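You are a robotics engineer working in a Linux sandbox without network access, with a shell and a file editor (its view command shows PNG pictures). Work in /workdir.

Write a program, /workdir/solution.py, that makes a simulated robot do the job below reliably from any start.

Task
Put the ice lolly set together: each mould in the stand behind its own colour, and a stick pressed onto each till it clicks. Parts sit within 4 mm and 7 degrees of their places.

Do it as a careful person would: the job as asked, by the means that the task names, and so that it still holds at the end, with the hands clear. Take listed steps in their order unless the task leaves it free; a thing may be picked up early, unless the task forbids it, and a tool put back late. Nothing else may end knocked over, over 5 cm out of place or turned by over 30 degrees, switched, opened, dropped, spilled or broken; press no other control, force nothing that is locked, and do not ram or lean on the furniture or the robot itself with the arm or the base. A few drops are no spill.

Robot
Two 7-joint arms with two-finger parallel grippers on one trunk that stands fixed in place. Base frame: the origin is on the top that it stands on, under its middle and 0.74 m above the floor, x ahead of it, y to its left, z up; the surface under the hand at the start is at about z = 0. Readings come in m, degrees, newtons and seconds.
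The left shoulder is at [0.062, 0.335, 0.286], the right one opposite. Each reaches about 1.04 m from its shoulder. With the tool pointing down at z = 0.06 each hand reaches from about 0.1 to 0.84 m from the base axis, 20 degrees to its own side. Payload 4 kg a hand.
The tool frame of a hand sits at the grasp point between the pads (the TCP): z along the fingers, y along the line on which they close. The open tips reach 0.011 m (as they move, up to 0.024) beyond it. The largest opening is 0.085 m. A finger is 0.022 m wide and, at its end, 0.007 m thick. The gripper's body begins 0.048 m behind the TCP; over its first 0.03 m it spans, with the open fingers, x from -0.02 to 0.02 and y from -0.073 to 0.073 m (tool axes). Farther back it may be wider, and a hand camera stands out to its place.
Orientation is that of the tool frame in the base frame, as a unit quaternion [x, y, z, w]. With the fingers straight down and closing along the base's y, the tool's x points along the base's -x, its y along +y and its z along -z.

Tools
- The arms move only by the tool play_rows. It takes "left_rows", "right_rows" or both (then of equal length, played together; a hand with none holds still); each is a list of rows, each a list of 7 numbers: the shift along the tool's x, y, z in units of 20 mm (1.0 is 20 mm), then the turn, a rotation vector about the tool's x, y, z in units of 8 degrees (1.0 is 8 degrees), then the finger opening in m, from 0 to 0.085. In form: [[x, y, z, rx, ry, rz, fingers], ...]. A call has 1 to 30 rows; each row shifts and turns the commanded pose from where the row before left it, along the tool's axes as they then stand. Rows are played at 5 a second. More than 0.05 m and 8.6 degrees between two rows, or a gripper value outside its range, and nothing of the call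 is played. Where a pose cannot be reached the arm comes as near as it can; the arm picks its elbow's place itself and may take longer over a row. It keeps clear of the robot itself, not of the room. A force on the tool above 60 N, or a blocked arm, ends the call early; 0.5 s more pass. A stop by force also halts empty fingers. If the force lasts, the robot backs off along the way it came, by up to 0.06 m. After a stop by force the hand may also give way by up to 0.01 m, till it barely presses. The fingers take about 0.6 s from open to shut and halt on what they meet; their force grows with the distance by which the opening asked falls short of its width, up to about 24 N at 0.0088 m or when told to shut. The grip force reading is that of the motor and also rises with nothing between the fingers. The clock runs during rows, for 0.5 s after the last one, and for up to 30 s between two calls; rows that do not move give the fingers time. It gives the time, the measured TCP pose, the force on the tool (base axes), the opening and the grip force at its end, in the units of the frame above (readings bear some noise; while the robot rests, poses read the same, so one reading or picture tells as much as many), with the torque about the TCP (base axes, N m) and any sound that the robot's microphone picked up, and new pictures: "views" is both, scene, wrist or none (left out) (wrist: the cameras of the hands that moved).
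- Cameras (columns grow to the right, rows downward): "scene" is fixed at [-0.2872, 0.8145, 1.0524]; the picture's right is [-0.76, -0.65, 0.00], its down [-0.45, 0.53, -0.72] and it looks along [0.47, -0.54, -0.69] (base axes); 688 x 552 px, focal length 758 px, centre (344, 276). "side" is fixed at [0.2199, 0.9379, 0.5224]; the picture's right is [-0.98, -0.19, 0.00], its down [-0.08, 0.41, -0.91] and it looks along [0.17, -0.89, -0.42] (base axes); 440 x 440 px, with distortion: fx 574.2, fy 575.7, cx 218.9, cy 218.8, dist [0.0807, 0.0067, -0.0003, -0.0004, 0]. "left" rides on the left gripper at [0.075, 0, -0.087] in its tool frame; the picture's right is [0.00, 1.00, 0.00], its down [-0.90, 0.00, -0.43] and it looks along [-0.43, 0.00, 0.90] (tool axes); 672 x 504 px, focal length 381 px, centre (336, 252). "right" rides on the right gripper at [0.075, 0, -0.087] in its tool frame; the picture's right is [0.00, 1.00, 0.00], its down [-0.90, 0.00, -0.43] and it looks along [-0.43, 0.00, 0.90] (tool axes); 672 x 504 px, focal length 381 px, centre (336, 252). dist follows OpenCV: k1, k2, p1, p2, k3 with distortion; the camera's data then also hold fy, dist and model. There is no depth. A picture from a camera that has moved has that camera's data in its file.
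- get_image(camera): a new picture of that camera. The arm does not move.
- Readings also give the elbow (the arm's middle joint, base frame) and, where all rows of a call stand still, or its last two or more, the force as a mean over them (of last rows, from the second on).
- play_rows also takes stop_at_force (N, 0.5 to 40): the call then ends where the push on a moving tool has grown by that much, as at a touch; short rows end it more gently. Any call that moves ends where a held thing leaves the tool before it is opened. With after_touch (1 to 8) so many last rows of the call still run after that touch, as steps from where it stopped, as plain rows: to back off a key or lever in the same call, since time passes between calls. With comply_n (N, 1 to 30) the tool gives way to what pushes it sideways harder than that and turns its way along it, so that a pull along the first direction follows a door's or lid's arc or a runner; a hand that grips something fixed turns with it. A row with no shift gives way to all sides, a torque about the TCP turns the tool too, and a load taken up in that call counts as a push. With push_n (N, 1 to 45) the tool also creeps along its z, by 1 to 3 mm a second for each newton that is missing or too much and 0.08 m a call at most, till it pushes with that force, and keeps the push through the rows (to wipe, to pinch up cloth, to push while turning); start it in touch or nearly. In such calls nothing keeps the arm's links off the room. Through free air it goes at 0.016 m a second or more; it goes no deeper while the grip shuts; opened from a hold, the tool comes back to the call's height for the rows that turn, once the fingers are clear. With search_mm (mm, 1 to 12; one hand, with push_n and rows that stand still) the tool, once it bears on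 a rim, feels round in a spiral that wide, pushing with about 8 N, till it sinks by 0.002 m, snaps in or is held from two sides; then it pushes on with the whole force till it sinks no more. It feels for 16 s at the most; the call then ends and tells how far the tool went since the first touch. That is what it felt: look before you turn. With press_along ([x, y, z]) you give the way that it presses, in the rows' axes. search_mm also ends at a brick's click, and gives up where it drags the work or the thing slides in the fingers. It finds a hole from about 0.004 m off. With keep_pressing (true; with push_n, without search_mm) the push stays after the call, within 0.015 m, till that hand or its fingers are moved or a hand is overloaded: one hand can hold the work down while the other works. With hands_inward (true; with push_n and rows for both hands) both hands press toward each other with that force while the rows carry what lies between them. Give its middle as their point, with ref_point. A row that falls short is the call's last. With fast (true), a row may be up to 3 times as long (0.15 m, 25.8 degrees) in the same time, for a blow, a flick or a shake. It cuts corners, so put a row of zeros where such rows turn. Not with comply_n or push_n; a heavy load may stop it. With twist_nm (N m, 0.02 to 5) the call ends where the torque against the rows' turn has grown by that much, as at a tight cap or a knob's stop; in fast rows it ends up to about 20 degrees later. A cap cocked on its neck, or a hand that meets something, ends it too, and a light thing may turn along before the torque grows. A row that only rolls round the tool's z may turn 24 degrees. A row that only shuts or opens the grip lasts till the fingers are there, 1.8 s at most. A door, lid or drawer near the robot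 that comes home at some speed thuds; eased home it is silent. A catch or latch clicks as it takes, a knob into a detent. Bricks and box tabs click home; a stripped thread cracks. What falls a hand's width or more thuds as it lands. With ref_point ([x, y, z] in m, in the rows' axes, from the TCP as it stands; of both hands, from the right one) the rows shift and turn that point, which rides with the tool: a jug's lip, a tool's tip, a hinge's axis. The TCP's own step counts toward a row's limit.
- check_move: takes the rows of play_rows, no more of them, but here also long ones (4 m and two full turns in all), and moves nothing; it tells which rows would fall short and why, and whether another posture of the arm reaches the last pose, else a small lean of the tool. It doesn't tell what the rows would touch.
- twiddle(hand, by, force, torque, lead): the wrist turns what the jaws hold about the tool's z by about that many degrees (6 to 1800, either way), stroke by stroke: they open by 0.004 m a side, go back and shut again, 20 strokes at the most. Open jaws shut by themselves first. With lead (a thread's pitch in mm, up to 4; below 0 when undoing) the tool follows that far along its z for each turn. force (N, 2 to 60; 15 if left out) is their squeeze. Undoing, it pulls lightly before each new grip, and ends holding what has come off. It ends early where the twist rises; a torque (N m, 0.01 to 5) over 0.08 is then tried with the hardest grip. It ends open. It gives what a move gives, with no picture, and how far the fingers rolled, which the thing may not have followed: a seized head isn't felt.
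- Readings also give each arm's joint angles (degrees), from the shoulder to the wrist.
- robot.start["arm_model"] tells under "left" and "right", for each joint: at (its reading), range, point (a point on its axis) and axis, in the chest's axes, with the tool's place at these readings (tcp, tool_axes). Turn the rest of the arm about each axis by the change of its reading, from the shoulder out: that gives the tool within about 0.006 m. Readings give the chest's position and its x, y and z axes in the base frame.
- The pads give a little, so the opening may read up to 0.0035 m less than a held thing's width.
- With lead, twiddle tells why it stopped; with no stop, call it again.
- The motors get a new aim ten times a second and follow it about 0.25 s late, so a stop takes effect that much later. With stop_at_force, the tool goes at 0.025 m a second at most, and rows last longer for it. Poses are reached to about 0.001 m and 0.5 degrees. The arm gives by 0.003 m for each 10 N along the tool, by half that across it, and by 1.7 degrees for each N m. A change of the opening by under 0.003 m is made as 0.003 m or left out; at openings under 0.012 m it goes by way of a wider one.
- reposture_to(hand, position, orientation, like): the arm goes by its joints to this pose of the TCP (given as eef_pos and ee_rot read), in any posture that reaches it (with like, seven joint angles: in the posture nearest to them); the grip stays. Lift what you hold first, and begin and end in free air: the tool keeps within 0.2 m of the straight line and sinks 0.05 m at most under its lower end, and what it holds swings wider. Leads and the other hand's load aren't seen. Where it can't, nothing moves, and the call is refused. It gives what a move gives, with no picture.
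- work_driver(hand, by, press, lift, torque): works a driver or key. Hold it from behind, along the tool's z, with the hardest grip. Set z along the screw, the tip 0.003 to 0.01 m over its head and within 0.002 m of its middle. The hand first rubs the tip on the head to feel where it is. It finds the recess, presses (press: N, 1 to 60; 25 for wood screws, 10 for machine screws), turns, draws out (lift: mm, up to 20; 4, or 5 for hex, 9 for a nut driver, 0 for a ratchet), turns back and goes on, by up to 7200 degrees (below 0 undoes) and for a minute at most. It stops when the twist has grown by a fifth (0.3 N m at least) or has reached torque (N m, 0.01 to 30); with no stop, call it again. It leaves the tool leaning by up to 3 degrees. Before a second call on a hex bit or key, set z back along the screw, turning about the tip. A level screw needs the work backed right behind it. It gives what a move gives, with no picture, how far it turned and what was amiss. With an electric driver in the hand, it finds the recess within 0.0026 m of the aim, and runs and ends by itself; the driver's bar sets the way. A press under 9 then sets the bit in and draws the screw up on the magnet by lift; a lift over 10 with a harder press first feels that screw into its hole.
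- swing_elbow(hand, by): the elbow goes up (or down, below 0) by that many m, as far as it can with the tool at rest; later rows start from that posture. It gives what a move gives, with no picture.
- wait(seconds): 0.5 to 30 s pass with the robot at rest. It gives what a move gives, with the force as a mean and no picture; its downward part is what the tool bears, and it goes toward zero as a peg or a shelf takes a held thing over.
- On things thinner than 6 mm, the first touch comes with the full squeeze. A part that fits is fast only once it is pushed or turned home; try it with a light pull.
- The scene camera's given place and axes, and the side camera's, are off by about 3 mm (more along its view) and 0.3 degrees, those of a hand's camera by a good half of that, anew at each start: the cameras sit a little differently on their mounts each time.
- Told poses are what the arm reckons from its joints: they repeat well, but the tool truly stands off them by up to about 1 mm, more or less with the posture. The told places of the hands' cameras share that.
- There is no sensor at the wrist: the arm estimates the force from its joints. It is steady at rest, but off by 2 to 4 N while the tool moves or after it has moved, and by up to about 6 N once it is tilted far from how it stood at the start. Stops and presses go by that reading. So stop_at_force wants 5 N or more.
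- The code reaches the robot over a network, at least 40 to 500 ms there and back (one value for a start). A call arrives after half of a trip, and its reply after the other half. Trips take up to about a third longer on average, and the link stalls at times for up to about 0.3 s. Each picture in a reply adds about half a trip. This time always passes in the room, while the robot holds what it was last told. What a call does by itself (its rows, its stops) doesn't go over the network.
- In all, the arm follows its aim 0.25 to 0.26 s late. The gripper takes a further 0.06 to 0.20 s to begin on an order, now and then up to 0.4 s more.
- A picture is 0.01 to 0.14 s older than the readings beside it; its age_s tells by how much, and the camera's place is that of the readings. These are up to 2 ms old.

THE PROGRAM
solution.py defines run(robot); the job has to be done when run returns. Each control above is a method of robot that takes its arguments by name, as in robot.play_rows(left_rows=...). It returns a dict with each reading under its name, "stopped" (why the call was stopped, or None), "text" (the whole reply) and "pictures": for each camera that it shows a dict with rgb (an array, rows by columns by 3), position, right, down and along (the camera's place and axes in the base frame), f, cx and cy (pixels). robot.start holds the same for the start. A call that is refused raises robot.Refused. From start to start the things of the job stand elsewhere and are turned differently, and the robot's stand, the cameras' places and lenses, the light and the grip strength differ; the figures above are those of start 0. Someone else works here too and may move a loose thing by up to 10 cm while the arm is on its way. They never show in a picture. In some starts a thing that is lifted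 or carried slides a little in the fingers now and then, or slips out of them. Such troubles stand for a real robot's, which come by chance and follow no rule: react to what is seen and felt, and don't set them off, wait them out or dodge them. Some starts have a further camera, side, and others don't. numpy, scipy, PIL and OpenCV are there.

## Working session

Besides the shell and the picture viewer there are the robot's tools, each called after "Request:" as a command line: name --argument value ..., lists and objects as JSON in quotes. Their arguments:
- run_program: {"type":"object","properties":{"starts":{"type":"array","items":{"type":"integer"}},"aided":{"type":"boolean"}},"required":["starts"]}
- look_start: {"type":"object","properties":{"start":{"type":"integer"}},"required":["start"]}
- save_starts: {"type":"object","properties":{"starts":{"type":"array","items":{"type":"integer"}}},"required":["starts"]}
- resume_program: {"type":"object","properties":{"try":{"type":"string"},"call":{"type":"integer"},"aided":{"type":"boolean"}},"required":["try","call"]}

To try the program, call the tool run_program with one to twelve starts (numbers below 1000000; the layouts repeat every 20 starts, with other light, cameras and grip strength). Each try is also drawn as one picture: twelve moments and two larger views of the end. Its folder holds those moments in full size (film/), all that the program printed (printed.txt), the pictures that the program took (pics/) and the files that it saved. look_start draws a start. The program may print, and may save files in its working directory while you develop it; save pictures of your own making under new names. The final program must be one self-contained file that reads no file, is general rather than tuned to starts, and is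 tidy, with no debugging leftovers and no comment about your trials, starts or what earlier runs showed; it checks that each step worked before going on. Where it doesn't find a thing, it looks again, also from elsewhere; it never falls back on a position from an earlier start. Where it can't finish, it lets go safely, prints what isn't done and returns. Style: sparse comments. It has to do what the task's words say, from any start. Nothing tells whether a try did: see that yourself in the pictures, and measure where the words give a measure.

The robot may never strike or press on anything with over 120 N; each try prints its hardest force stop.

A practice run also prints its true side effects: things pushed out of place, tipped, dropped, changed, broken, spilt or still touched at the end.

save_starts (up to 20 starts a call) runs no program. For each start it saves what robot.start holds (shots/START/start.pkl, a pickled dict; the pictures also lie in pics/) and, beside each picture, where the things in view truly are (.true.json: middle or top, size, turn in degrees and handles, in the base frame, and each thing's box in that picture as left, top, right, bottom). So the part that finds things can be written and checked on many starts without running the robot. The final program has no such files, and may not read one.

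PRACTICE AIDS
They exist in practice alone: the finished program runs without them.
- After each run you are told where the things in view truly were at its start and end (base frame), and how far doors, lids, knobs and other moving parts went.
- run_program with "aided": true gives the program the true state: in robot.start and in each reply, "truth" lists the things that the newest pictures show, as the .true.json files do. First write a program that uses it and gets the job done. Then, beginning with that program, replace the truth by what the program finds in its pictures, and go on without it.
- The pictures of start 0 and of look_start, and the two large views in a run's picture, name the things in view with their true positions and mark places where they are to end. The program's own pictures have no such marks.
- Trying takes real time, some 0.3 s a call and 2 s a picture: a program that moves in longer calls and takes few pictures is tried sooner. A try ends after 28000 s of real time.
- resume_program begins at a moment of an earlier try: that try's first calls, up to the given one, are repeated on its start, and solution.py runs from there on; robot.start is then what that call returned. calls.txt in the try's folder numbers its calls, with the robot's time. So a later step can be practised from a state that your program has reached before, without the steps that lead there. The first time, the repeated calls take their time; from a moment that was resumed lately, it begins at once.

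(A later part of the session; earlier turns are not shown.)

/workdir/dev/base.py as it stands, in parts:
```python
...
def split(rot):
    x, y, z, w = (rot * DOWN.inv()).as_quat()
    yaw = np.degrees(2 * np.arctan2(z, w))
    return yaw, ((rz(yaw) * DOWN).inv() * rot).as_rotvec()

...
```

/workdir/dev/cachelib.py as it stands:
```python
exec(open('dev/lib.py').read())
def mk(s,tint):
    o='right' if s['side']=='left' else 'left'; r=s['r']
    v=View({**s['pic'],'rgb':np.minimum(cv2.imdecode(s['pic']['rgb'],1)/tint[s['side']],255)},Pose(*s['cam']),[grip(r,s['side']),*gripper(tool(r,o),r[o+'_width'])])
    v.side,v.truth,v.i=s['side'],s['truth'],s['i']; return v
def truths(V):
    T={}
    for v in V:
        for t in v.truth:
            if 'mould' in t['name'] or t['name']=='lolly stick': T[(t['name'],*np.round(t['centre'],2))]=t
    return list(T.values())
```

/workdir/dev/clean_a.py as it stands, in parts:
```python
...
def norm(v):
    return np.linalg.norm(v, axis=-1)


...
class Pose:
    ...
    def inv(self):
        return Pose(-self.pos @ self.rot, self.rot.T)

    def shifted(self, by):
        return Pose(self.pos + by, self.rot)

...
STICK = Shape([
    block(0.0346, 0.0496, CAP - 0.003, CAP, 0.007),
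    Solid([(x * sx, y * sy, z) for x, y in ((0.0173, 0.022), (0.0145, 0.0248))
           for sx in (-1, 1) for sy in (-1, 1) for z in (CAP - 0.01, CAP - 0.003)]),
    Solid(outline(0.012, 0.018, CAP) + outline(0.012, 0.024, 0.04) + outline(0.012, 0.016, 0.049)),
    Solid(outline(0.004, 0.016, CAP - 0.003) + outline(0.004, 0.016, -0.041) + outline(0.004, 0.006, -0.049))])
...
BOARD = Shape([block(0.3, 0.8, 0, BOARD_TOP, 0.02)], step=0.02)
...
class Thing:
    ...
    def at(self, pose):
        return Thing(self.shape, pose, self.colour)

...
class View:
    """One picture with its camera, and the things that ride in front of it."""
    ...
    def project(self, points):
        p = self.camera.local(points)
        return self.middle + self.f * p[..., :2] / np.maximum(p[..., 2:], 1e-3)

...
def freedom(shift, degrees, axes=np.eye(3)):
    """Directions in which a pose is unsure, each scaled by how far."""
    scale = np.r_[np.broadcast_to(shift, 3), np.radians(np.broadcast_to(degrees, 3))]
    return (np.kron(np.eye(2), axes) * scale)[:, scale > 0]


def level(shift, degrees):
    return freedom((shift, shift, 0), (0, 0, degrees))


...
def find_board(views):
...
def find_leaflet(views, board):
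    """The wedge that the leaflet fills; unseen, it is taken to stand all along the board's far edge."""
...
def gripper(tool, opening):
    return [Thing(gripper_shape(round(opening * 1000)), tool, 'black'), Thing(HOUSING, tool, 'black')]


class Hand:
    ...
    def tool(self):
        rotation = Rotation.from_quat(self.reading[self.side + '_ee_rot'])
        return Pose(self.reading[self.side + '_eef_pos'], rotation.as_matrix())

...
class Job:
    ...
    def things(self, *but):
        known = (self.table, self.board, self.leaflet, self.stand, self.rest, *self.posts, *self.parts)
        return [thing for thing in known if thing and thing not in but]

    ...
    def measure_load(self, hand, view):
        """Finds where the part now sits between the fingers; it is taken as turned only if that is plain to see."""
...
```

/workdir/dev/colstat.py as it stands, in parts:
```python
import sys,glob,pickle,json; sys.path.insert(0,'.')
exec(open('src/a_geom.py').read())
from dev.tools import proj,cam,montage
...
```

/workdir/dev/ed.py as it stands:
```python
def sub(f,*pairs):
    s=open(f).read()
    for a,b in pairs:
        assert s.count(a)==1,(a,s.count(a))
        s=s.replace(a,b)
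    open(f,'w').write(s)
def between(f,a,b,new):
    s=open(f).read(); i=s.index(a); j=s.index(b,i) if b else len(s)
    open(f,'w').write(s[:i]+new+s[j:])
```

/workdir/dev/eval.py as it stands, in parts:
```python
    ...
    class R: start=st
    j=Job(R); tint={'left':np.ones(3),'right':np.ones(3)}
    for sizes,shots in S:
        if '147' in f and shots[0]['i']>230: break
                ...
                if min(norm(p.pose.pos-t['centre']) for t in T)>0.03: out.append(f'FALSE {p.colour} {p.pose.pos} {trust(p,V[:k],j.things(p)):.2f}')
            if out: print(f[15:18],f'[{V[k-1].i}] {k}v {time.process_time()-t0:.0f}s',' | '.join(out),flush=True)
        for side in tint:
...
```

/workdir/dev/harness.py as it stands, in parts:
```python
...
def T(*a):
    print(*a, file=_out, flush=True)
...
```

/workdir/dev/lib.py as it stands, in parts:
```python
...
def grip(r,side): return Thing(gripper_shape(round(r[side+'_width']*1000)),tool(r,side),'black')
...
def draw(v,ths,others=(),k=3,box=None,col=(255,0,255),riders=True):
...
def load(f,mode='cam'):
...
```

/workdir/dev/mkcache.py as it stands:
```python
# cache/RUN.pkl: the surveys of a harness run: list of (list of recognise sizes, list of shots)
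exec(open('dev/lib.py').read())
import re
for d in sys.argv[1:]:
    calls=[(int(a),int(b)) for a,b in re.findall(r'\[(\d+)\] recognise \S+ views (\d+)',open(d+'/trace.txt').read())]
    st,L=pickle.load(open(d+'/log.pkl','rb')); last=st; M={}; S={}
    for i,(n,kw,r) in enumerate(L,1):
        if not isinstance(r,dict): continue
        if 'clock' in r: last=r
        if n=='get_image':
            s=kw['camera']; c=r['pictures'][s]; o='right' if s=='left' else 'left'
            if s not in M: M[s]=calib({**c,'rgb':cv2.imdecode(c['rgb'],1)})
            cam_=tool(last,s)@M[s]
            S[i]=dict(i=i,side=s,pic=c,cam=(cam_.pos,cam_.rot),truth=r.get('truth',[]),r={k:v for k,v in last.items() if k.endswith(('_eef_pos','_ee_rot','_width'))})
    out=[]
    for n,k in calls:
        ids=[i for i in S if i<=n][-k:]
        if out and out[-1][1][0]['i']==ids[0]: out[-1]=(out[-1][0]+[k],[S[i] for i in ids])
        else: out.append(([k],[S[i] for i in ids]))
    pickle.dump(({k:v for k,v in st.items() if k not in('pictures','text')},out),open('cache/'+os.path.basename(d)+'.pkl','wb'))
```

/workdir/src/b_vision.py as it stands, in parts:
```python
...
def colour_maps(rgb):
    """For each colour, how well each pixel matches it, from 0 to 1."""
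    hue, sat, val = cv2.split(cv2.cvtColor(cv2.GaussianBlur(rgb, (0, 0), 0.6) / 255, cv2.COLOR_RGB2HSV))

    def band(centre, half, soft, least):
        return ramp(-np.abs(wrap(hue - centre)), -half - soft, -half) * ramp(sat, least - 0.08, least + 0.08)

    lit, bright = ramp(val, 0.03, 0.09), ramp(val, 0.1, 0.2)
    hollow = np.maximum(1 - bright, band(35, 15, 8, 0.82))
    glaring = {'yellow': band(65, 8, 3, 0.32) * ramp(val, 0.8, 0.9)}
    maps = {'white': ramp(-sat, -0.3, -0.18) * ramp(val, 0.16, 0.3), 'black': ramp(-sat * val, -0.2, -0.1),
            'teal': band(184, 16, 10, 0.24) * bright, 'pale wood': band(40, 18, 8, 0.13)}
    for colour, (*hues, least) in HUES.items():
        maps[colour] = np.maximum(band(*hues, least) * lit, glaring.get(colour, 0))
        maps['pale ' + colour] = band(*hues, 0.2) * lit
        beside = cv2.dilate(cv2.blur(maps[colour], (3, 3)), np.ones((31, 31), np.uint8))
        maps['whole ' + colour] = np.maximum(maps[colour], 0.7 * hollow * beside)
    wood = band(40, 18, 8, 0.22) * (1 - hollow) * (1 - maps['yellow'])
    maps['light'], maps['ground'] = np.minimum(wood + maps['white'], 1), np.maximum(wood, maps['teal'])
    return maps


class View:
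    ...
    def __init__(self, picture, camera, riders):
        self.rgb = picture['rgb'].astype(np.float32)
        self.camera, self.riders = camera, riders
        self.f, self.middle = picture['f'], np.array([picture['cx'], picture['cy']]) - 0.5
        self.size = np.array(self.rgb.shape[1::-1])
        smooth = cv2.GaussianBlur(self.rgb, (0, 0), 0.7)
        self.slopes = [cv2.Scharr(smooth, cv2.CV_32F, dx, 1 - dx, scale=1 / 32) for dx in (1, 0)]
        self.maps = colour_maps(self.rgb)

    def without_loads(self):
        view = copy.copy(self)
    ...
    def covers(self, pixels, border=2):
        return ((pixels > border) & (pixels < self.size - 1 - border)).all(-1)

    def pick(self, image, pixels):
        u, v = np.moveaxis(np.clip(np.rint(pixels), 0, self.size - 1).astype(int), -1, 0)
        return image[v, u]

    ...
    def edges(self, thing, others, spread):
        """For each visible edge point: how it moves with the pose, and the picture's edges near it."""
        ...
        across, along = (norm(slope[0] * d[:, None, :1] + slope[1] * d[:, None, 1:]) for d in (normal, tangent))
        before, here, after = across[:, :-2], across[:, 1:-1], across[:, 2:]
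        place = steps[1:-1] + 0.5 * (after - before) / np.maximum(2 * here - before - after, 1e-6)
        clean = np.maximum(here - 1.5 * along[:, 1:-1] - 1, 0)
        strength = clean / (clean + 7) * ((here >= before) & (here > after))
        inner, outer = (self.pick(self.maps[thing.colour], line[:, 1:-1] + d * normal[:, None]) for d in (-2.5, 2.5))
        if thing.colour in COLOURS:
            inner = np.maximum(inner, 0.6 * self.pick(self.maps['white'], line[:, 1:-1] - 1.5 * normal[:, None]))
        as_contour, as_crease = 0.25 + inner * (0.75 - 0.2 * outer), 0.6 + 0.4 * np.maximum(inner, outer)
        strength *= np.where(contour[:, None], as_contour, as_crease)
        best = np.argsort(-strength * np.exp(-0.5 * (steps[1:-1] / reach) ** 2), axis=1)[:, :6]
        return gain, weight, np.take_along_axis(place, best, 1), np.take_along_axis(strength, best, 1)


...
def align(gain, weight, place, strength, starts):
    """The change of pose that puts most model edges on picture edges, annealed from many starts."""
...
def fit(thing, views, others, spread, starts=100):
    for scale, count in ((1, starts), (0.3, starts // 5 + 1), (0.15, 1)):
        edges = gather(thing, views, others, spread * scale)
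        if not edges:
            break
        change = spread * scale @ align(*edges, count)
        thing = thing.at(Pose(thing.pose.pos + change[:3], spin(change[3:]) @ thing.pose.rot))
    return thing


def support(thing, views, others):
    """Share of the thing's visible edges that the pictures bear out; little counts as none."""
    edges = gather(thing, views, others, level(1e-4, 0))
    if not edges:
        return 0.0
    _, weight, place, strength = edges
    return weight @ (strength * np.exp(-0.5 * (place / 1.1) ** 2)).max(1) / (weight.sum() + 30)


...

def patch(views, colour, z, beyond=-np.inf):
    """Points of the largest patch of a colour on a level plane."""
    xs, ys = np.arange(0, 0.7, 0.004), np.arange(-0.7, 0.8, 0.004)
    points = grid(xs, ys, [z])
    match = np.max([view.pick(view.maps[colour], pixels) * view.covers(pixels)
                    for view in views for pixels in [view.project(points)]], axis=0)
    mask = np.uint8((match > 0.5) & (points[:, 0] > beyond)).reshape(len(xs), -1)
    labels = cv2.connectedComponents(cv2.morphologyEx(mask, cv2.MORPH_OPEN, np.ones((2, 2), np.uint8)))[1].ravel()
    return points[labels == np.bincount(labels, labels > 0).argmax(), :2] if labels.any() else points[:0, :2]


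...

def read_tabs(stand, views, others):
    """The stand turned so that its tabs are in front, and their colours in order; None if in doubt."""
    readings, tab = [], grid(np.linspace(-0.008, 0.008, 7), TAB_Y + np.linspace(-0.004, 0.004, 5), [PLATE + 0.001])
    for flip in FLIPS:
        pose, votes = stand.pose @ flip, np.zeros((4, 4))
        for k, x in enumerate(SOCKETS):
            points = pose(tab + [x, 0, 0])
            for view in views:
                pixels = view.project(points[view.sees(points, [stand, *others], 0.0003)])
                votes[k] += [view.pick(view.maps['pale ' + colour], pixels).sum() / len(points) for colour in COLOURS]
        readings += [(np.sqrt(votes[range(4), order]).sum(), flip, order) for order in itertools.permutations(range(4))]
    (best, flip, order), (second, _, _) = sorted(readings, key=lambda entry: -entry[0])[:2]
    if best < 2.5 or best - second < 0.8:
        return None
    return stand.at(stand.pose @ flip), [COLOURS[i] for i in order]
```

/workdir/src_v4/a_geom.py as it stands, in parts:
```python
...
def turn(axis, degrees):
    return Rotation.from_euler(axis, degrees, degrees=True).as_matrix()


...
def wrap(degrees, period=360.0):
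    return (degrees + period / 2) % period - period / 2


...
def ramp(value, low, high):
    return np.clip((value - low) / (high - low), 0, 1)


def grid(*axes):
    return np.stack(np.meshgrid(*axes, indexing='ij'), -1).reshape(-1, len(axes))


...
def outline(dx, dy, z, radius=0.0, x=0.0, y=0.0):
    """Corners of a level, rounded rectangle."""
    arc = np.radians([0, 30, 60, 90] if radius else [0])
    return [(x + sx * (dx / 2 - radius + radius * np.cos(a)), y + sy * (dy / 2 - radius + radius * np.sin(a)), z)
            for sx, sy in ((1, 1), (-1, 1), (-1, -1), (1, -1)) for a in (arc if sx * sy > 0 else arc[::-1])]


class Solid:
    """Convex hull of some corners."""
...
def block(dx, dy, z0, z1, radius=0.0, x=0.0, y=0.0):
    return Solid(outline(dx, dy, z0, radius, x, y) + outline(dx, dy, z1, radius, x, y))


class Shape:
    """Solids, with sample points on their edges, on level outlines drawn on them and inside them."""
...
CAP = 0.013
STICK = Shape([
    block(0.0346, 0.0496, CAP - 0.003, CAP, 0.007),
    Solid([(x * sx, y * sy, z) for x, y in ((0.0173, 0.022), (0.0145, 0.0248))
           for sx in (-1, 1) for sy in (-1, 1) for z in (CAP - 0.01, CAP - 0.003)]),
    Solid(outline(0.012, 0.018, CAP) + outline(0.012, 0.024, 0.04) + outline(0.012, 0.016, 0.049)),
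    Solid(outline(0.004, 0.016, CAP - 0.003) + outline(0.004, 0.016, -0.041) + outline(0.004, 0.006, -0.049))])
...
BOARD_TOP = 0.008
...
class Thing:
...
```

View /workdir/m0.png

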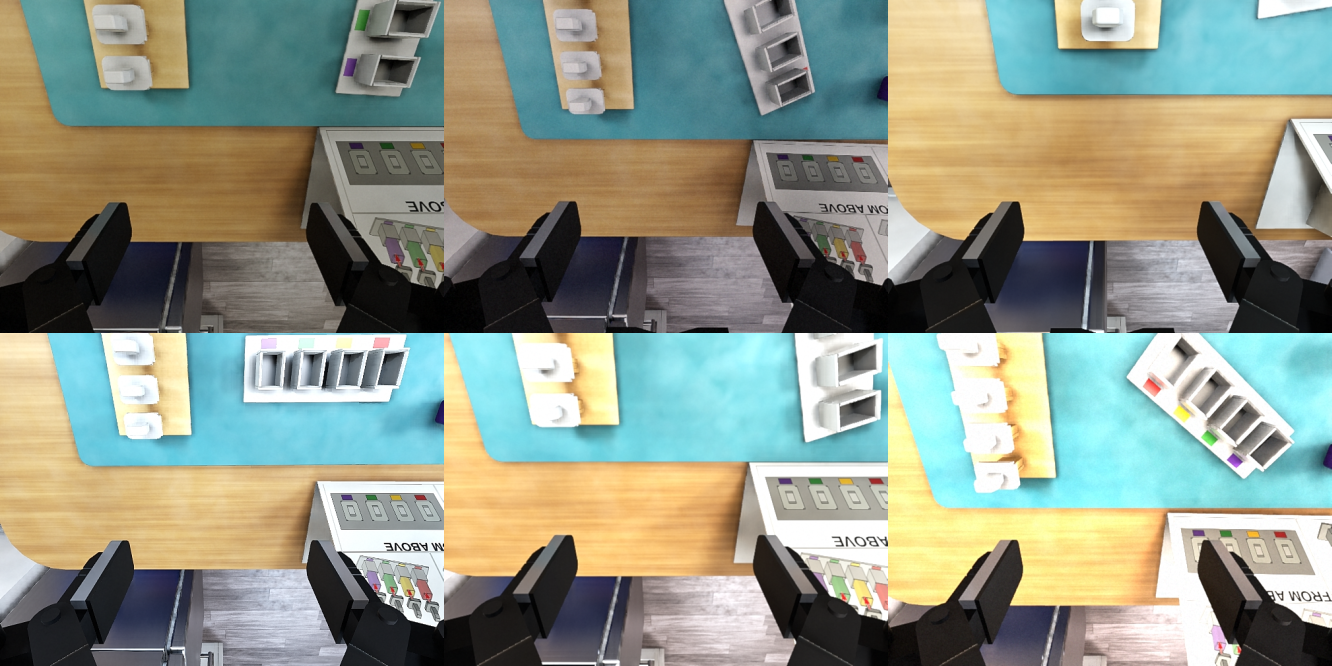

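```bash
cd /workdir && cat > dev/evalclose.py <<'EOF'
# errors of the close-up fits, as taken and with the exposure raised
exec(open('dev/cachelib.py').read())
S=pickle.load(open('cache/close.pkl','rb'))
def expo(s,target):
    im=cv2.imdecode(s['pic']['rgb'],1)
    if not target: return im.astype(np.float32)
    h=cv2.cvtColor(im,cv2.COLOR_RGB2HSV); m=(abs(h[...,0].astype(int)-92)<10)&(h[...,1]>40)
    g=target/np.median(im[m][:,1]) if m.sum()>3000 else 1.3
    return np.minimum(im*max(g,1),255).astype(np.float32)
def view_of(s,target):
    o='right' if s['side']=='left' else 'left'; r=s['r']
    return View({**s['pic'],'rgb':expo(s,target)},Pose(*s['cam']),[grip(r,s['side']),*gripper(tool(r,o),r[o+'_width'])])
class H:
    carried=Hand.carried
def one(k,target):
    s=S[k]; rng=np.random.default_rng(k); v=view_of(s,target); tl=tool(s['r'],s['side'])
    true=things([s['thing']])[0]; others=[t for t in things(s['truth']) if norm(t.pose.pos-true.pose.pos)>0.002]
    if s['kind']=='held':
        h=H(); h.tool=tl; slide=np.r_[rng.normal(0,.001),0,rng.normal(0,.001)]+(rng.uniform(-.005,.005,3)*[1,0,1] if k%3==0 else 0)
        h.load=true.at((tl.inv()@true.pose).shifted(slide)); h.load.pose.pos[1]=0
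        sc=[]; global best_fit; plain=best_fit
        def best_fit(*a): r=plain(*a); sc.append(r[0]); return r
        try: Job.measure_load(Job.__new__(Job),h,v)
        except Trouble: pass
        best_fit=plain; got=h.carried(tl)[0]; score=max(sc)
    else:
        pr=true.at(true.pose.shifted(rng.normal(0,.001,3)))
        score,got=best_fit(STICK,'white',[pr.pose],[v],others,level(0.006,10) if s['kind']=='pick' else freedom(0.002,2))
    e=(got.pose.pos-true.pose.pos)*1e3
    return norm(e[:2]),e[2],got.pose.tilt,score
if __name__=='__main__':
  for target in (0,205,240):
    for kind,name in (('held','stick'),('held','mould'),('pick','stick'),('placed','stick')):
        if len(sys.argv)>1 and kind+name not in sys.argv[1:]: continue
        ks=[k for k,s in enumerate(S) if s['kind']==kind and s['thing']['name'].endswith(name)]
        R=np.array([one(k,target) for k in ks]); p=lambda x,q: np.percentile(x,q).round(2)
        bad=[(k,round(r[0],1)) for k,r in zip(ks,R.tolist()) if r[0]>2.5]
        print(target,kind,name,'xy',p(R[:,0],[50,90,98,100]),'|z|',p(abs(R[:,1]),[50,90,100]),'tilt>4',(R[:,2]>4).sum(),'score',p(R[:,3],[0,2,10,50]),'bad',len(bad),bad[:8],flush=True)
EOF
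time python dev/evalclose.py
```

```text
0 held stick xy [0.62 1.17 1.65 4.41] |z| [0.82 1.68 8.  ] tilt>4 1 score [0.35 0.37 0.39 0.44] bad 2 [(412, 4.4), (413, 3.1)]
0 held mould xy [0.79 1.29 1.64 2.05] |z| [0.65 1.19 1.53] tilt>4 0 score [0.43 0.46 0.51 0.56] bad 0 []
0 pick stick xy [0.61 1.28 2.08 3.03] |z| [0.7  1.63 2.55] tilt>4 0 score [0.3  0.32 0.36 0.43] bad 1 [(411, 3.0)]
0 placed stick xy [0.79 1.47 2.53 3.13] |z| [1.41 2.38 4.8 ] tilt>4 2 score [0.31 0.38 0.42 0.49] bad 3 [(349, 2.6), (424, 3.1), (431, 2.5)]
205 held stick xy [0.63 1.23 2.48 4.41] |z| [0.88 1.75 8.  ] tilt>4 1 score [0.37 0.37 0.39 0.45] bad 4 [(114, 3.7), (128, 4.3), (412, 4.4), (413, 3.1)]
205 held mould xy [0.82 1.23 1.62 2.11] |z| [0.6  1.15 1.62] tilt>4 0 score [0.45 0.49 0.53 0.59] bad 0 []
205 pick stick xy [1.8  2.39 2.88 3.03] |z| [0.7  1.63 2.55] tilt>4 0 score [0.25 0.26 0.29 0.34] bad 9 [(75, 2.9), (161, 2.7), (172, 2.9), (182, 2.8), (186, 2.6), (361, 2.7), (392, 2.6), (395, 2.5)]
205 placed stick xy [1.03 2.67 3.27 4.  ] |z| [2.01 3.88 5.58] tilt>4 5 score [0.31 0.32 0.34 0.44] bad 11 [(27, 3.2), (31, 3.3), (112, 4.0), (120, 3.0), (130, 3.2), (199, 2.6), (204, 2.7), (349, 3.1)]
240 held stick xy [0.74 3.51 4.6  5.03] |z| [0.99 1.9  8.  ] tilt>4 3 score [0.28 0.31 0.35 0.43] bad 26 [(22, 4.6), (25, 3.5), (33, 4.3), (34, 3.2), (110, 4.6), (114, 4.0), (118, 3.9), (125, 4.0)]
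240 held mould xy [0.8  1.39 2.16 2.77] |z| [0.56 1.1  1.55] tilt>4 0 score [0.5  0.51 0.53 0.58] bad 1 [(2, 2.8)]
240 pick stick xy [2.27 2.86 3.18 3.42] |z| [0.7  1.63 2.55] tilt>4 0 score [0.16 0.19 0.23 0.27] bad 28 [(3, 2.9), (14, 2.5), (28, 3.0), (64, 2.6), (75, 3.1), (161, 2.9), (172, 3.2), (182, 2.9)]
240 placed stick xy [1.48 3.1  3.74 4.44] |z| [2.87 5.22 6.67] tilt>4 7 score [0.27 0.27 0.3  0.38] bad 20 [(23, 2.7), (27, 3.6), (31, 3.9), (35, 2.5), (108, 2.7), (112, 4.4), (120, 3.5), (130, 3.7)]
real	3m27.438s
user	3m6.949s
sys	0m13.369s
```

```bash
cd /workdir; cat > /tmp/v.py <<'EOF'
import sys; sys.argv=['x']; __name__='v'
exec(open('dev/evalclose.py').read())
ims=[]
for k,target in ((22,0),(22,240),(412,0),(3,0),(3,240),(411,0)):
    s=S[k]; v=view_of(s,target); true=things([s['thing']])[0]
    c=v.project(true.pose([0,0,0.012])); box=(c[0]-72,c[1]-62,c[0]+72,c[1]+62)
    box=[int(b) for b in box]
    ims.append(draw(v,[true],k=3,box=box)); ims.append(draw(v,[],k=3,box=box))
rows=[np.hstack([ims[2*j+o] for j in (a,a+1,a+2)]) for a in (0,3) for o in (0,1)]
cv2.imwrite('m0.png',np.vstack(rows)[...,::-1])
EOF
python /tmp/v.py
```

```text
(no output)
```

View /workdir/m0.png

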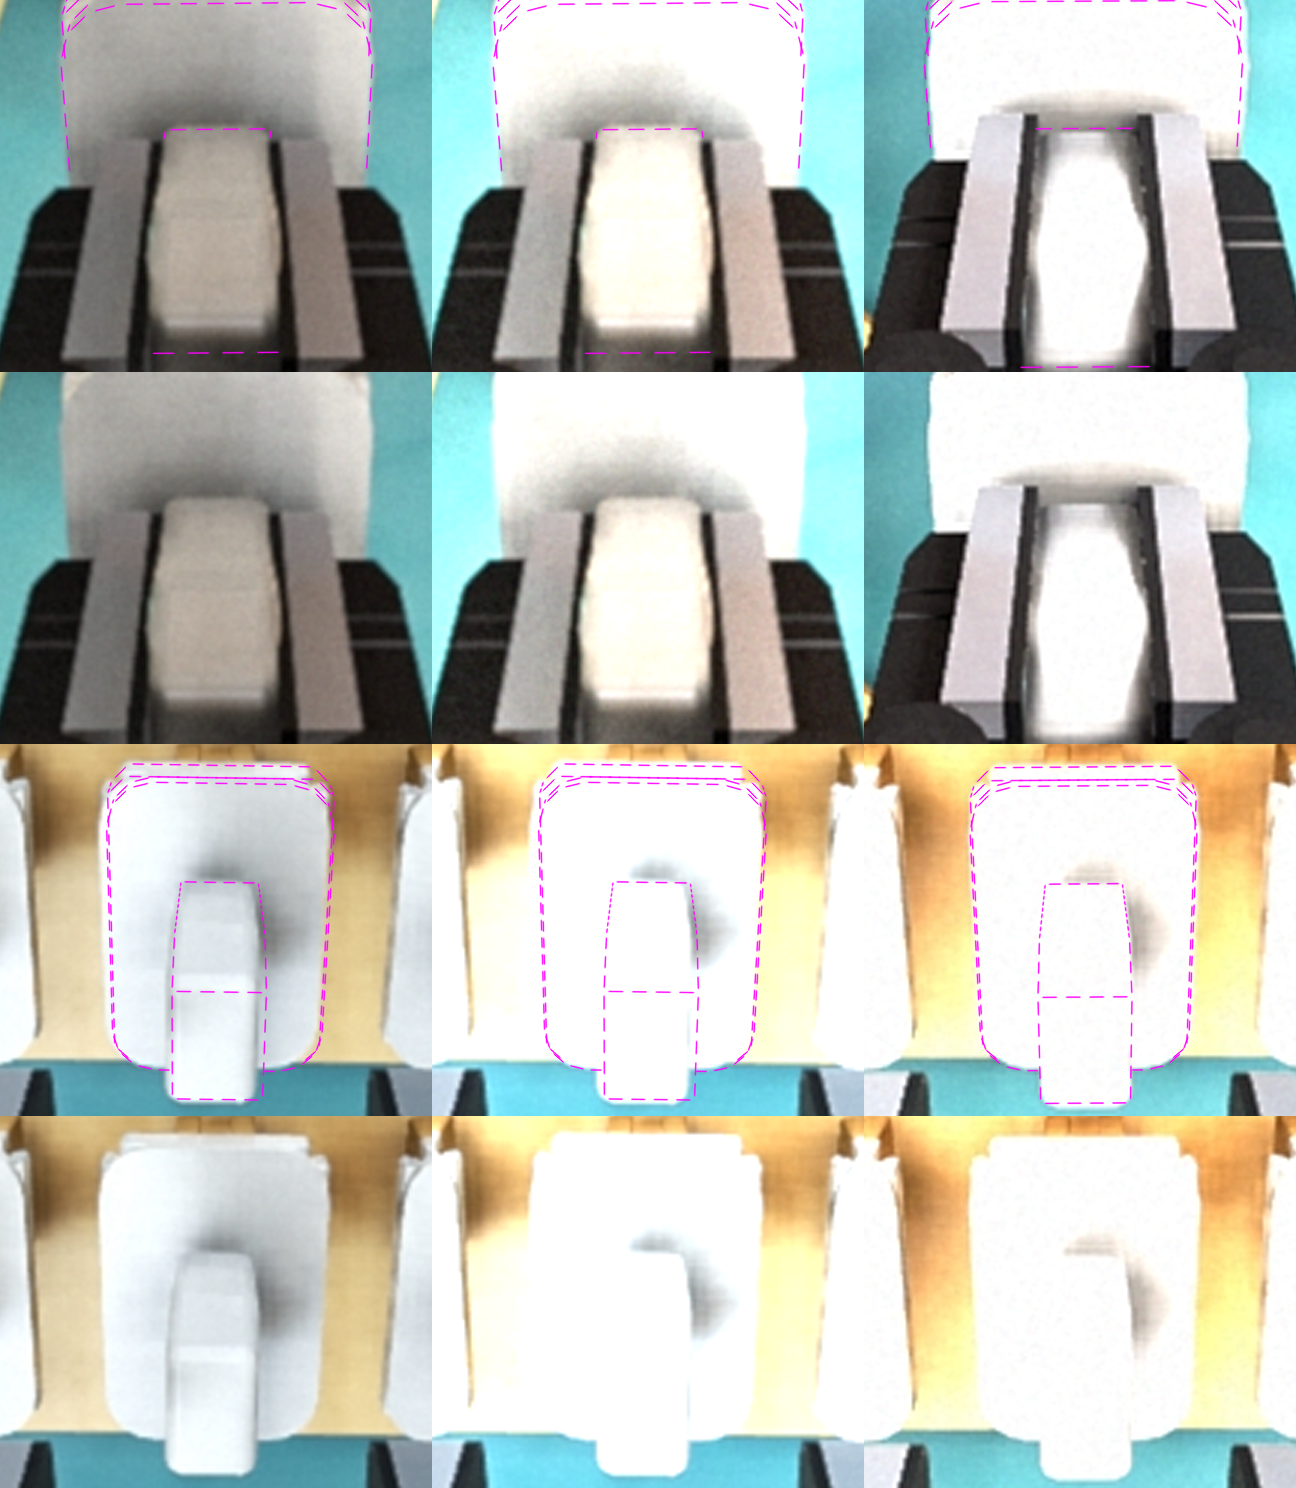

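```bash
cd /workdir && python - <<'EOF'
exec(open('dev/ed.py').read())
sub('src/a_geom.py',
("""    block(0.0346, 0.0496, CAP - 0.003, CAP, 0.007),
    Solid([(x * sx, y * sy, z) for x, y in ((0.0173, 0.022), (0.0145, 0.0248))
           for sx in (-1, 1) for sy in (-1, 1) for z in (CAP - 0.01, CAP - 0.003)]),
""",
"""    Solid(outline(0.0346, 0.0496, CAP, 0.007) + outline(0.0346, 0.044, CAP - 0.01) + outline(0.029, 0.0496, CAP - 0.01)),
"""))
sub('src/b_vision.py',
("""        as_contour, as_crease = 0.25 + inner * (0.75 - 0.2 * outer), 0.6 + 0.4 * np.maximum(inner, outer)
""",
"""        as_contour = 0.25 + inner * (0.75 - 0.2 * outer)
        as_crease = 0.2 + 0.8 * np.minimum(inner, outer) if shape is STICK else 0.6 + 0.4 * np.maximum(inner, outer)
"""))
s=open('dev/evalclose.py').read()
s=s.replace("  for target in (0,205,240):","  from multiprocessing import Pool\n  cv2.setNumThreads(1); P=Pool(2)\n  for target in (0,240):").replace("R=np.array([one(k,target) for k in ks])","R=np.array(P.starmap(one,[(k,target) for k in ks]))")
open('dev/evalclose.py','w').write(s)
EOF
export OMP_NUM_THREADS=1 OPENBLAS_NUM_THREADS=1; time python dev/evalclose.py heldstick pickstick placedstick
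```

```text
0 held stick xy [0.6  1.12 1.39 1.74] |z| [0.8  1.71 2.34] tilt>4 0 score [0.35 0.4  0.44 0.49] bad 0 []
0 pick stick xy [0.57 0.97 1.25 1.68] |z| [0.7  1.63 2.55] tilt>4 0 score [0.34 0.35 0.38 0.47] bad 0 []
0 placed stick xy [0.95 1.55 1.65 1.86] |z| [1.66 2.33 3.62] tilt>4 0 score [0.31 0.4  0.44 0.48] bad 0 []
240 held stick xy [0.62 1.23 1.56 1.91] |z| [0.87 1.87 2.52] tilt>4 0 score [0.34 0.38 0.41 0.48] bad 0 []
240 pick stick xy [0.65 1.05 1.43 1.85] |z| [0.7  1.63 2.55] tilt>4 0 score [0.18 0.2  0.24 0.3 ] bad 0 []
240 placed stick xy [1.05 1.67 2.1  2.26] |z| [2.13 3.15 4.79] tilt>4 0 score [0.28 0.29 0.31 0.38] bad 0 []
real	0m50.958s
user	1m32.924s
sys	0m3.338s
```

```bash
cd /workdir && python - <<'EOF'
exec(open('dev/ed.py').read())
sub('src/a_geom.py',
("""    Solid(outline(0.0346, 0.0496, CAP, 0.007) + outline(0.0346, 0.044, CAP - 0.01) + outline(0.029, 0.0496, CAP - 0.01)),
""","""    Solid(outline(0.0346, 0.0496, CAP, 0.007) + outline(0.0346, 0.044, 0.003) + outline(0.029, 0.0496, 0.003)),
"""))
sub('src/b_vision.py',
("""        self.maps = colour_maps(self.rgb)
""",
"""        self.maps = colour_maps(self.rgb)
        self.glare = cv2.erode(np.uint8(smooth.min(2) > 240), np.ones((3, 3), np.uint8))
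"""),
("""        return gain, weight, np.take_along_axis(place, best, 1), np.take_along_axis(strength, best, 1)
""",
"""        place, strength = (np.take_along_axis(values, best, 1) for values in (place, strength))
        return gain, weight, place, strength, weight * (1 - 0.6 * self.pick(self.glare, pixels))
"""),
("""align(*edges, count)""","""align(*edges[:4], count)"""),
('''    """Share of the thing's visible edges that the pictures bear out; little counts as none."""''',
 '''    """Share of the thing's visible edges that the pictures bear out; edges lost in glare count less."""'''),
("""    _, weight, place, strength = edges
    return weight @ (strength * np.exp(-0.5 * (place / 1.1) ** 2)).max(1) / (weight.sum() + 30)""",
"""    _, weight, place, strength, expected = edges
    return weight @ (strength * np.exp(-0.5 * (place / 1.1) ** 2)).max(1) / (expected.sum() + 30)"""))
EOF
export OMP_NUM_THREADS=1 OPENBLAS_NUM_THREADS=1; time python dev/evalclose.py heldstick pickstick placedstick
```

```text
0 held stick xy [0.6  1.12 1.39 1.74] |z| [0.8  1.71 2.34] tilt>4 0 score [0.35 0.41 0.45 0.49] bad 0 []
0 pick stick xy [0.57 0.97 1.25 1.68] |z| [0.7  1.63 2.55] tilt>4 0 score [0.34 0.36 0.4  0.47] bad 0 []
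0 placed stick xy [0.95 1.55 1.65 1.86] |z| [1.66 2.33 3.62] tilt>4 0 score [0.4  0.43 0.45 0.49] bad 0 []
240 held stick xy [0.62 1.23 1.56 1.91] |z| [0.87 1.87 2.52] tilt>4 0 score [0.39 0.42 0.45 0.51] bad 0 []
240 pick stick xy [0.65 1.05 1.43 1.85] |z| [0.7  1.63 2.55] tilt>4 0 score [0.28 0.3  0.34 0.39] bad 0 []
240 placed stick xy [1.05 1.67 2.1  2.26] |z| [2.13 3.15 4.79] tilt>4 0 score [0.36 0.38 0.4  0.46] bad 0 []
real	0m56.087s
user	1m42.463s
sys	0m5.876s
```

```bash
cd /workdir && export OMP_NUM_THREADS=1 OPENBLAS_NUM_THREADS=1 && python dev/mkcache.py runs/025_start1000 && python - <<'EOF'
s=open('dev/cachelib.py').read()
s=s.replace("def mk(s,tint):","""EXPO=dict(zip(('left','right'),map(float,os.environ.get('EXPO','0,0').split(',')))); GAIN={}
def gained(s):
    im=cv2.imdecode(s['pic']['rgb'],1)
    if EXPO[s['side']] and s['side'] not in GAIN:
        h=cv2.cvtColor(im,cv2.COLOR_RGB2HSV); m=(abs(h[...,0].astype(int)-92)<10)&(h[...,1]>40); GAIN[s['side']]=EXPO[s['side']]/np.median(im[m][:,1])
    return np.minimum(im*GAIN.get(s['side'],1.),255)
def mk(s,tint):""").replace("cv2.imdecode(s['pic']['rgb'],1)/tint","gained(s)/tint")
open('dev/cachelib.py','w').write(s)
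s=open('dev/eval.py').read()
s=s.replace("    j=Job(R);","    GAIN.clear(); j=Job(R);").replace("    for sizes,shots in S:","    for sizes,shots in S[:int(os.environ.get('NS',99))]:").replace("f[15:18]","f[15:-4]")
s=s.replace("            if out: print","            if not j.order: out.append('NO ORDER')\n            if out: print")
open('dev/eval.py','w').write(s)
EOF
(time python dev/eval.py cache/025_start1000.pkl > /tmp/o1.txt 2>&1) 2>&1 | grep real & 
(time NS=1 EXPO=0,240 python dev/eval.py cache/01[478]*.pkl > /tmp/o2.txt 2>&1) 2>&1 | grep real; wait; cut -c1-330 /tmp/o1.txt; echo; cut -c1-330 /tmp/o2.txt
```

```text
real	2m17.609s
real	9m34.204s
1000 [102] 4v 5s ok0.48
1000 [110] 7v 7s ok0.45
1000 [150] 4v 21s FALSE white [0.3857 0.1581 0.0777] 0.24
1000 [163] 4v 23s FALSE white [0.3861 0.1579 0.077 ] 0.25
1000 [170] 7v 30s FALSE white [0.3861 0.158  0.0773] 0.24
1000 [197] 4v 17s red t0 [0.35, 0.439, 0.052]: MISSED (spot) | white t10 [0.359, 0.438, 0.089]: MISSED (spot)
1000 [203] 7v 12s red t0 [0.35, 0.439, 0.052]: MISSED (spot) | ok0.44 | FALSE red [0.5789 0.4505 0.0556] 0.25
1000 [211] 10v 16s ok0.46
1000 [271] 4v 5s ok0.45
1000 [279] 7v 8s ok0.44
1000 [315] 10v 32s red t8 [0.54, 0.258, 0.109]: MISSED (spot) | red t88 [0.486, 0.35, 0.021]: MISSED
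1000 [365] 4v 3s red t88 [0.486, 0.35, 0.021]: MISSED | FALSE red [0.4791 0.3229 0.052 ] 0.32
1000 [377] 4v 4s red t88 [0.486, 0.35, 0.021]: 9.6mm t57 s0.54
1000 [385] 7v 6s ok0.52
1000 [474] 4v 12s ok0.45
1000 [481] 7v 7s ok0.43
1000 [507] 7v 21s purple t10 [0.367, 0.179, 0.099]: MISSED | purple t180 [0.424, 0.253, 0.052]: MISSED | FALSE purple [0.61   0.3958 0.052 ] 0.34
1000 [516] 10v 32s purple t10 [0.367, 0.179, 0.099]: MISSED | purple t180 [0.424, 0.253, 0.052]: MISSED
1000 [532] 4v 16s ok0.68 | white t113 [0.389, 0.464, 0.036]: MISSED
1000 [539] 7v 24s ok0.55 | white t113 [0.389, 0.464, 0.036]: MISSED
1000 [548] 10v 31s ok0.57 | white t113 [0.389, 0.464, 0.036]: MISSED
1000 [606] 4v 12s white t113 [0.389, 0.464, 0.036]: MISSED
1000 [615] 7v 18s white t113 [0.389, 0.464, 0.036]: MISSED
1000 [624] 10v 25s white t113 [0.389, 0.464, 0.036]: MISSED

111 [10] 4v 4s NO ORDER
104 [11] 4v 4s NO ORDER
119 [9] 4v 4s NO ORDER
144 [12] 4v 4s NO ORDER
```

```bash
cd /workdir; export OMP_NUM_THREADS=1 OPENBLAS_NUM_THREADS=1; cat > dev/evalleaf.py <<'EOF'
exec(open('dev/cachelib.py').read())
for f in sys.argv[1:]:
    st,S=pickle.load(open(f,'rb')); GAIN.clear()
    V=[mk(s,{'left':1,'right':1}) for s in S[0][1][:4]]; del S
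    b=find_board(V); T={t['name']:t for v in V for t in v.truth}
    if not b: print(f[15:-4],'NO BOARD'); continue
    l=find_leaflet(V,b); c=l.pose(l.shape.corners); t=T.get('lolly set leaflet'); tb=T.get('teal prep board')
    print(f[15:-4],'board',((b.pose.pos[:2]-tb['centre'][:2])*1e3).round() if tb else '', 'edge',round(b.pose.pos[0]+.15,3),'foot',round(l.pose.pos[0],3),'y',c[:,1].min().round(3),c[:,1].max().round(3), t and (round(t['centre'][0]-.1,3),round(t['centre'][1]-.21,3),round(t['centre'][1]+.21,3),t['yaw']))
EOF
python dev/evalleaf.py cache/025*.pkl cache/018_start14[0-689].pkl > /tmp/o1.txt & EXPO=240,240 python dev/evalleaf.py cache/018_start14[0-689].pkl cache/017*.pkl > /tmp/o2.txt; wait; cat /tmp/o1.txt; echo; cat /tmp/o2.txt
```

```text
1000 board [ 1. -1.] edge 0.491 foot 0.488 y -0.92 -0.148 (0.501, 0.075, 0.495, -91.0)
140 board [2. 1.] edge 0.492 foot 0.508 y 0.044 0.492 (0.501, 0.075, 0.495, -91.0)
141 board [-1. -0.] edge 0.464 foot 0.504 y -0.012 0.424 (0.493, -0.002, 0.418, -90.0)
142 board [-0.  0.] edge 0.44 foot 0.444 y 0.016 0.48 (0.438, 0.04, 0.46, -90.0)
143 board [-0.  1.] edge 0.483 foot 0.496 y -0.012 0.424 (0.494, -0.004, 0.416, -91.0)
144 board [0. 0.] edge 0.44 foot 0.456 y 0.048 0.504 (0.452, 0.061, 0.481, -88.0)
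145 board [-1. -0.] edge 0.439 foot 0.46 y 0.052 0.512 (0.454, 0.068, 0.488, -91.0)
146 board [-0.  0.] edge 0.469 foot 0.496 y -0.084 0.396 (0.495, -0.087, 0.333, -88.0)
148 board [0. 0.] edge 0.49 foot 0.504 y 0.056 0.484 (0.498, 0.054, 0.474, -89.0)
149 board [ 0. -0.] edge 0.49 foot 0.496 y 0.004 0.436 (0.495, 0.007, 0.427, -88.0)

140 board [2. 1.] edge 0.492 foot 0.508 y 0.044 0.492 (0.501, 0.075, 0.495, -91.0)
141 board [-1.  0.] edge 0.464 foot 0.504 y -0.012 0.428 (0.493, -0.002, 0.418, -90.0)
142 board [-0.  1.] edge 0.44 foot 0.444 y 0.016 0.48 (0.438, 0.04, 0.46, -90.0)
143 board [-0.  1.] edge 0.483 foot 0.496 y -0.012 0.424 (0.494, -0.004, 0.416, -91.0)
144 board [0. 1.] edge 0.44 foot 0.456 y 0.048 0.504 (0.452, 0.061, 0.481, -88.0)
145 board [-0. -0.] edge 0.44 foot 0.46 y 0.048 0.512 (0.454, 0.068, 0.488, -91.0)
146 board [-0.  0.] edge 0.469 foot 0.496 y -0.084 0.396 (0.495, -0.087, 0.333, -88.0)
148 board [0. 0.] edge 0.49 foot 0.488 y 0.056 0.616 (0.498, 0.054, 0.474, -89.0)
149 board [ 0. -0.] edge 0.49 foot 0.496 y 0.004 0.436 (0.495, 0.007, 0.427, -88.0)
100 board [ 1. -1.] edge 0.491 foot 0.488 y 0.196 0.92 (0.501, 0.075, 0.495, -91.0)
101 board [ 1. -0.] edge 0.466 foot 0.46 y 0.212 0.824 (0.493, -0.002, 0.418, -90.0)
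104 board [-1.  0.] edge 0.439 foot 0.436 y 0.196 0.632 (0.452, 0.061, 0.481, -88.0)
117 board [1. 1.] edge 0.491 foot 0.488 y 0.196 0.884 (0.503, 0.039, 0.459, -91.0)
118 board [1. 1.] edge 0.491 foot 0.496 y 0.084 0.528 (0.488, 0.09, 0.51, -90.0)
119 board [-0.  1.] edge 0.425 foot 0.42 y 0.22 0.952 (0.454, 0.075, 0.495, -90.0)
135 board [-1.  1.] edge 0.439 foot 0.436 y 0.048 0.644 (0.445, 0.056, 0.476, -92.0)
```

```bash
cd /workdir && export OMP_NUM_THREADS=1 OPENBLAS_NUM_THREADS=1 && python - <<'EOF'
exec(open('dev/ed.py').read())
between('src/b_vision.py','def patch(views','def read_tabs(','''def shown(views, colour, points):
    """How well any picture shows this colour at the points."""
    return np.max([view.pick(view.maps[colour], pixels) * view.covers(pixels)
                   for view in views for pixels in [view.project(points)]], axis=0)


def find_board(views):
    xs, ys = np.arange(0, 0.7, 0.004), np.arange(-0.7, 0.8, 0.004)
    points = grid(xs, ys, [BOARD_TOP])
    mask = np.uint8(shown(views, 'teal', points) > 0.5).reshape(len(xs), -1)
    labels = cv2.connectedComponents(cv2.morphologyEx(mask, cv2.MORPH_OPEN, np.ones((2, 2), np.uint8)))[1].ravel()
    sizes = np.bincount(labels, labels > 0)
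    if sizes.max() < 8000:
        return None
    middle, _, angle = cv2.minAreaRect(np.float32(points[labels == sizes.argmax(), :2]))
    board = Thing(BOARD, Pose((*middle, 0), turn('z', wrap(angle, 90))), 'teal')
    return fit(board, views, [], level(0.015, 2))


def find_leaflet(views, board):
    """The wedge that the leaflet fills; unseen, it is taken to stand all along the board's far edge."""
    ys, foot = np.arange(-0.5, 0.5, 0.005), board.pose((0.15, 0, 0))
    panel = grid([0.015], ys, np.linspace(0.01, 0.07, 13))
    panel += foot + np.outer(panel[:, 2], (LEAFLET_SLOPE, 0, 0))
    paper = shown(views, 'white', panel) + shown(views, 'grey', panel) - 2 * shown(views, 'ground', panel)
    scores = np.convolve(paper.reshape(len(ys), -1).mean(1), (np.abs(ys) < LEAFLET_HALF) * 0.0025 / LEAFLET_HALF, 'same')
    half = 0.6
    if scores.max() > 0.5:
        half, foot = LEAFLET_HALF + 0.025, foot + (0, ys[scores.argmax()], 0)
        lines = (foot + grid([dx], np.linspace(-0.15, 0.15, 60), [0]) for dx in np.arange(0, 0.05, 0.002))
        foot[0] = next((line[0, 0] for line in lines if shown(views, 'white', line).mean() > 0.25), foot[0]) - 0.004
    wedge = [(x, y, z) for y in (-half, half) for x, z in ((0, 0), (0.27 * LEAFLET_SLOPE, 0.27), (0.21, 0))]
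    return Thing(Shape([Solid(wedge)], step=0.03), Pose(foot), 'print')


''')
sub('src/b_vision.py',
("""    maps['light'], maps['ground']""","""    maps['grey'] = maps['white'] * ramp(-val, -0.95, -0.88)
    maps['light'], maps['ground']"""))
sub('src/a_geom.py',("""POST = ""","""LEAFLET_HALF, LEAFLET_SLOPE = 0.21, 0.52
POST = """))
s=open('dev/evalleaf.py').read()
s=s[:s.index("    print(f[15:-4],'board'")]+"""    print(f[15:-4],'foot err',t and round((l.pose.pos[0]-t['centre'][0]+.1)*1e3),'y err',t and round((l.pose.pos[1]-t['centre'][1])*1e3),'half',l.shape.corners[:,1].max().round(2),end=' | ')
"""
open('dev/evalleaf.py','w').write(s)
EOF
grep -n "def shown" -B3 src/b_vision.py | head; grep -n "def read_tabs" src/b_vision.py
F="cache/025*.pkl cache/018_start14[0-689].pkl cache/017*.pkl cache/014*.pkl"
python dev/evalleaf.py $F > /tmp/o1.txt & EXPO=245,245 python dev/evalleaf.py $F > /tmp/o2.txt; wait; cat /tmp/o1.txt; echo; echo; cat /tmp/o2.txt
```

```text
279-    return best
280-
281-
282:def shown(views, colour, points):
317:def read_tabs(stand, views, others):
1000 foot err -10 y err -186 half 0.6 | 140 foot err -9 y err -184 half 0.6 | 141 foot err -29 y err -204 half 0.6 | 142 foot err -2 y err 0 half 0.24 | 143 foot err -11 y err -206 half 0.6 | 144 foot err -14 y err 4 half 0.24 | 145 foot err -19 y err 2 half 0.24 | 146 foot err -27 y err -117 half 0.6 | 148 foot err -8 y err -214 half 0.6 | 149 foot err -5 y err -217 half 0.6 | 100 foot err -10 y err -186 half 0.6 | 101 foot err -27 y err -204 half 0.6 | 104 foot err -17 y err 5 half 0.24 | 117 foot err -13 y err -198 half 0.6 | 118 foot err 3 y err -200 half 0.6 | 119 foot err -29 y err -234 half 0.6 | 135 foot err -8 y err 4 half 0.24 | 109 foot err -6 y err -216 half 0.6 | 110 foot err 4 y err -200 half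 0.6 | 111 foot err -20 y err 0 half 0.24 | 112 foot err 2 y err -199 half 0.6 | 113 foot err -21 y err 5 half 0.24 | 114 foot err -16 y err -202 half 0.6 | 115 foot err -10 y err 4 half 0.24 | 116 foot err -11 y err 2 half 0.24 | 

1000 foot err -9 y err -186 half 0.6 | 140 foot err -9 y err -184 half 0.6 | 141 foot err -29 y err -203 half 0.6 | 142 foot err -2 y err 1 half 0.24 | 143 foot err -11 y err -206 half 0.6 | 144 foot err -16 y err 5 half 0.24 | 145 foot err -18 y err 2 half 0.24 | 146 foot err -27 y err -117 half 0.6 | 148 foot err -8 y err -214 half 0.6 | 149 foot err -5 y err -217 half 0.6 | 100 foot err -10 y err -186 half 0.6 | 101 foot err -27 y err -204 half 0.6 | 104 foot err -17 y err 5 half 0.24 | 117 foot err -12 y err -199 half 0.6 | 118 foot err 3 y err -200 half 0.6 | 119 foot err -29 y err -235 half 0.6 | 135 foot err -10 y err 4 half 0.24 | 109 foot err -6 y err -216 half 0.6 | 110 foot err 4 y err -200 half 0.6 | 111 foot err -20 y err 0 half 0.24 | 112 foot err 2 y err -198 half 0.6 | 113 foot err -21 y err -289 half 0.6 | 114 foot err -16 y err -202 half 0.6 | 115 foot err -10 y err 10 half 0.24 | 116 foot err -7 y err 2 half 0.24 | 
```

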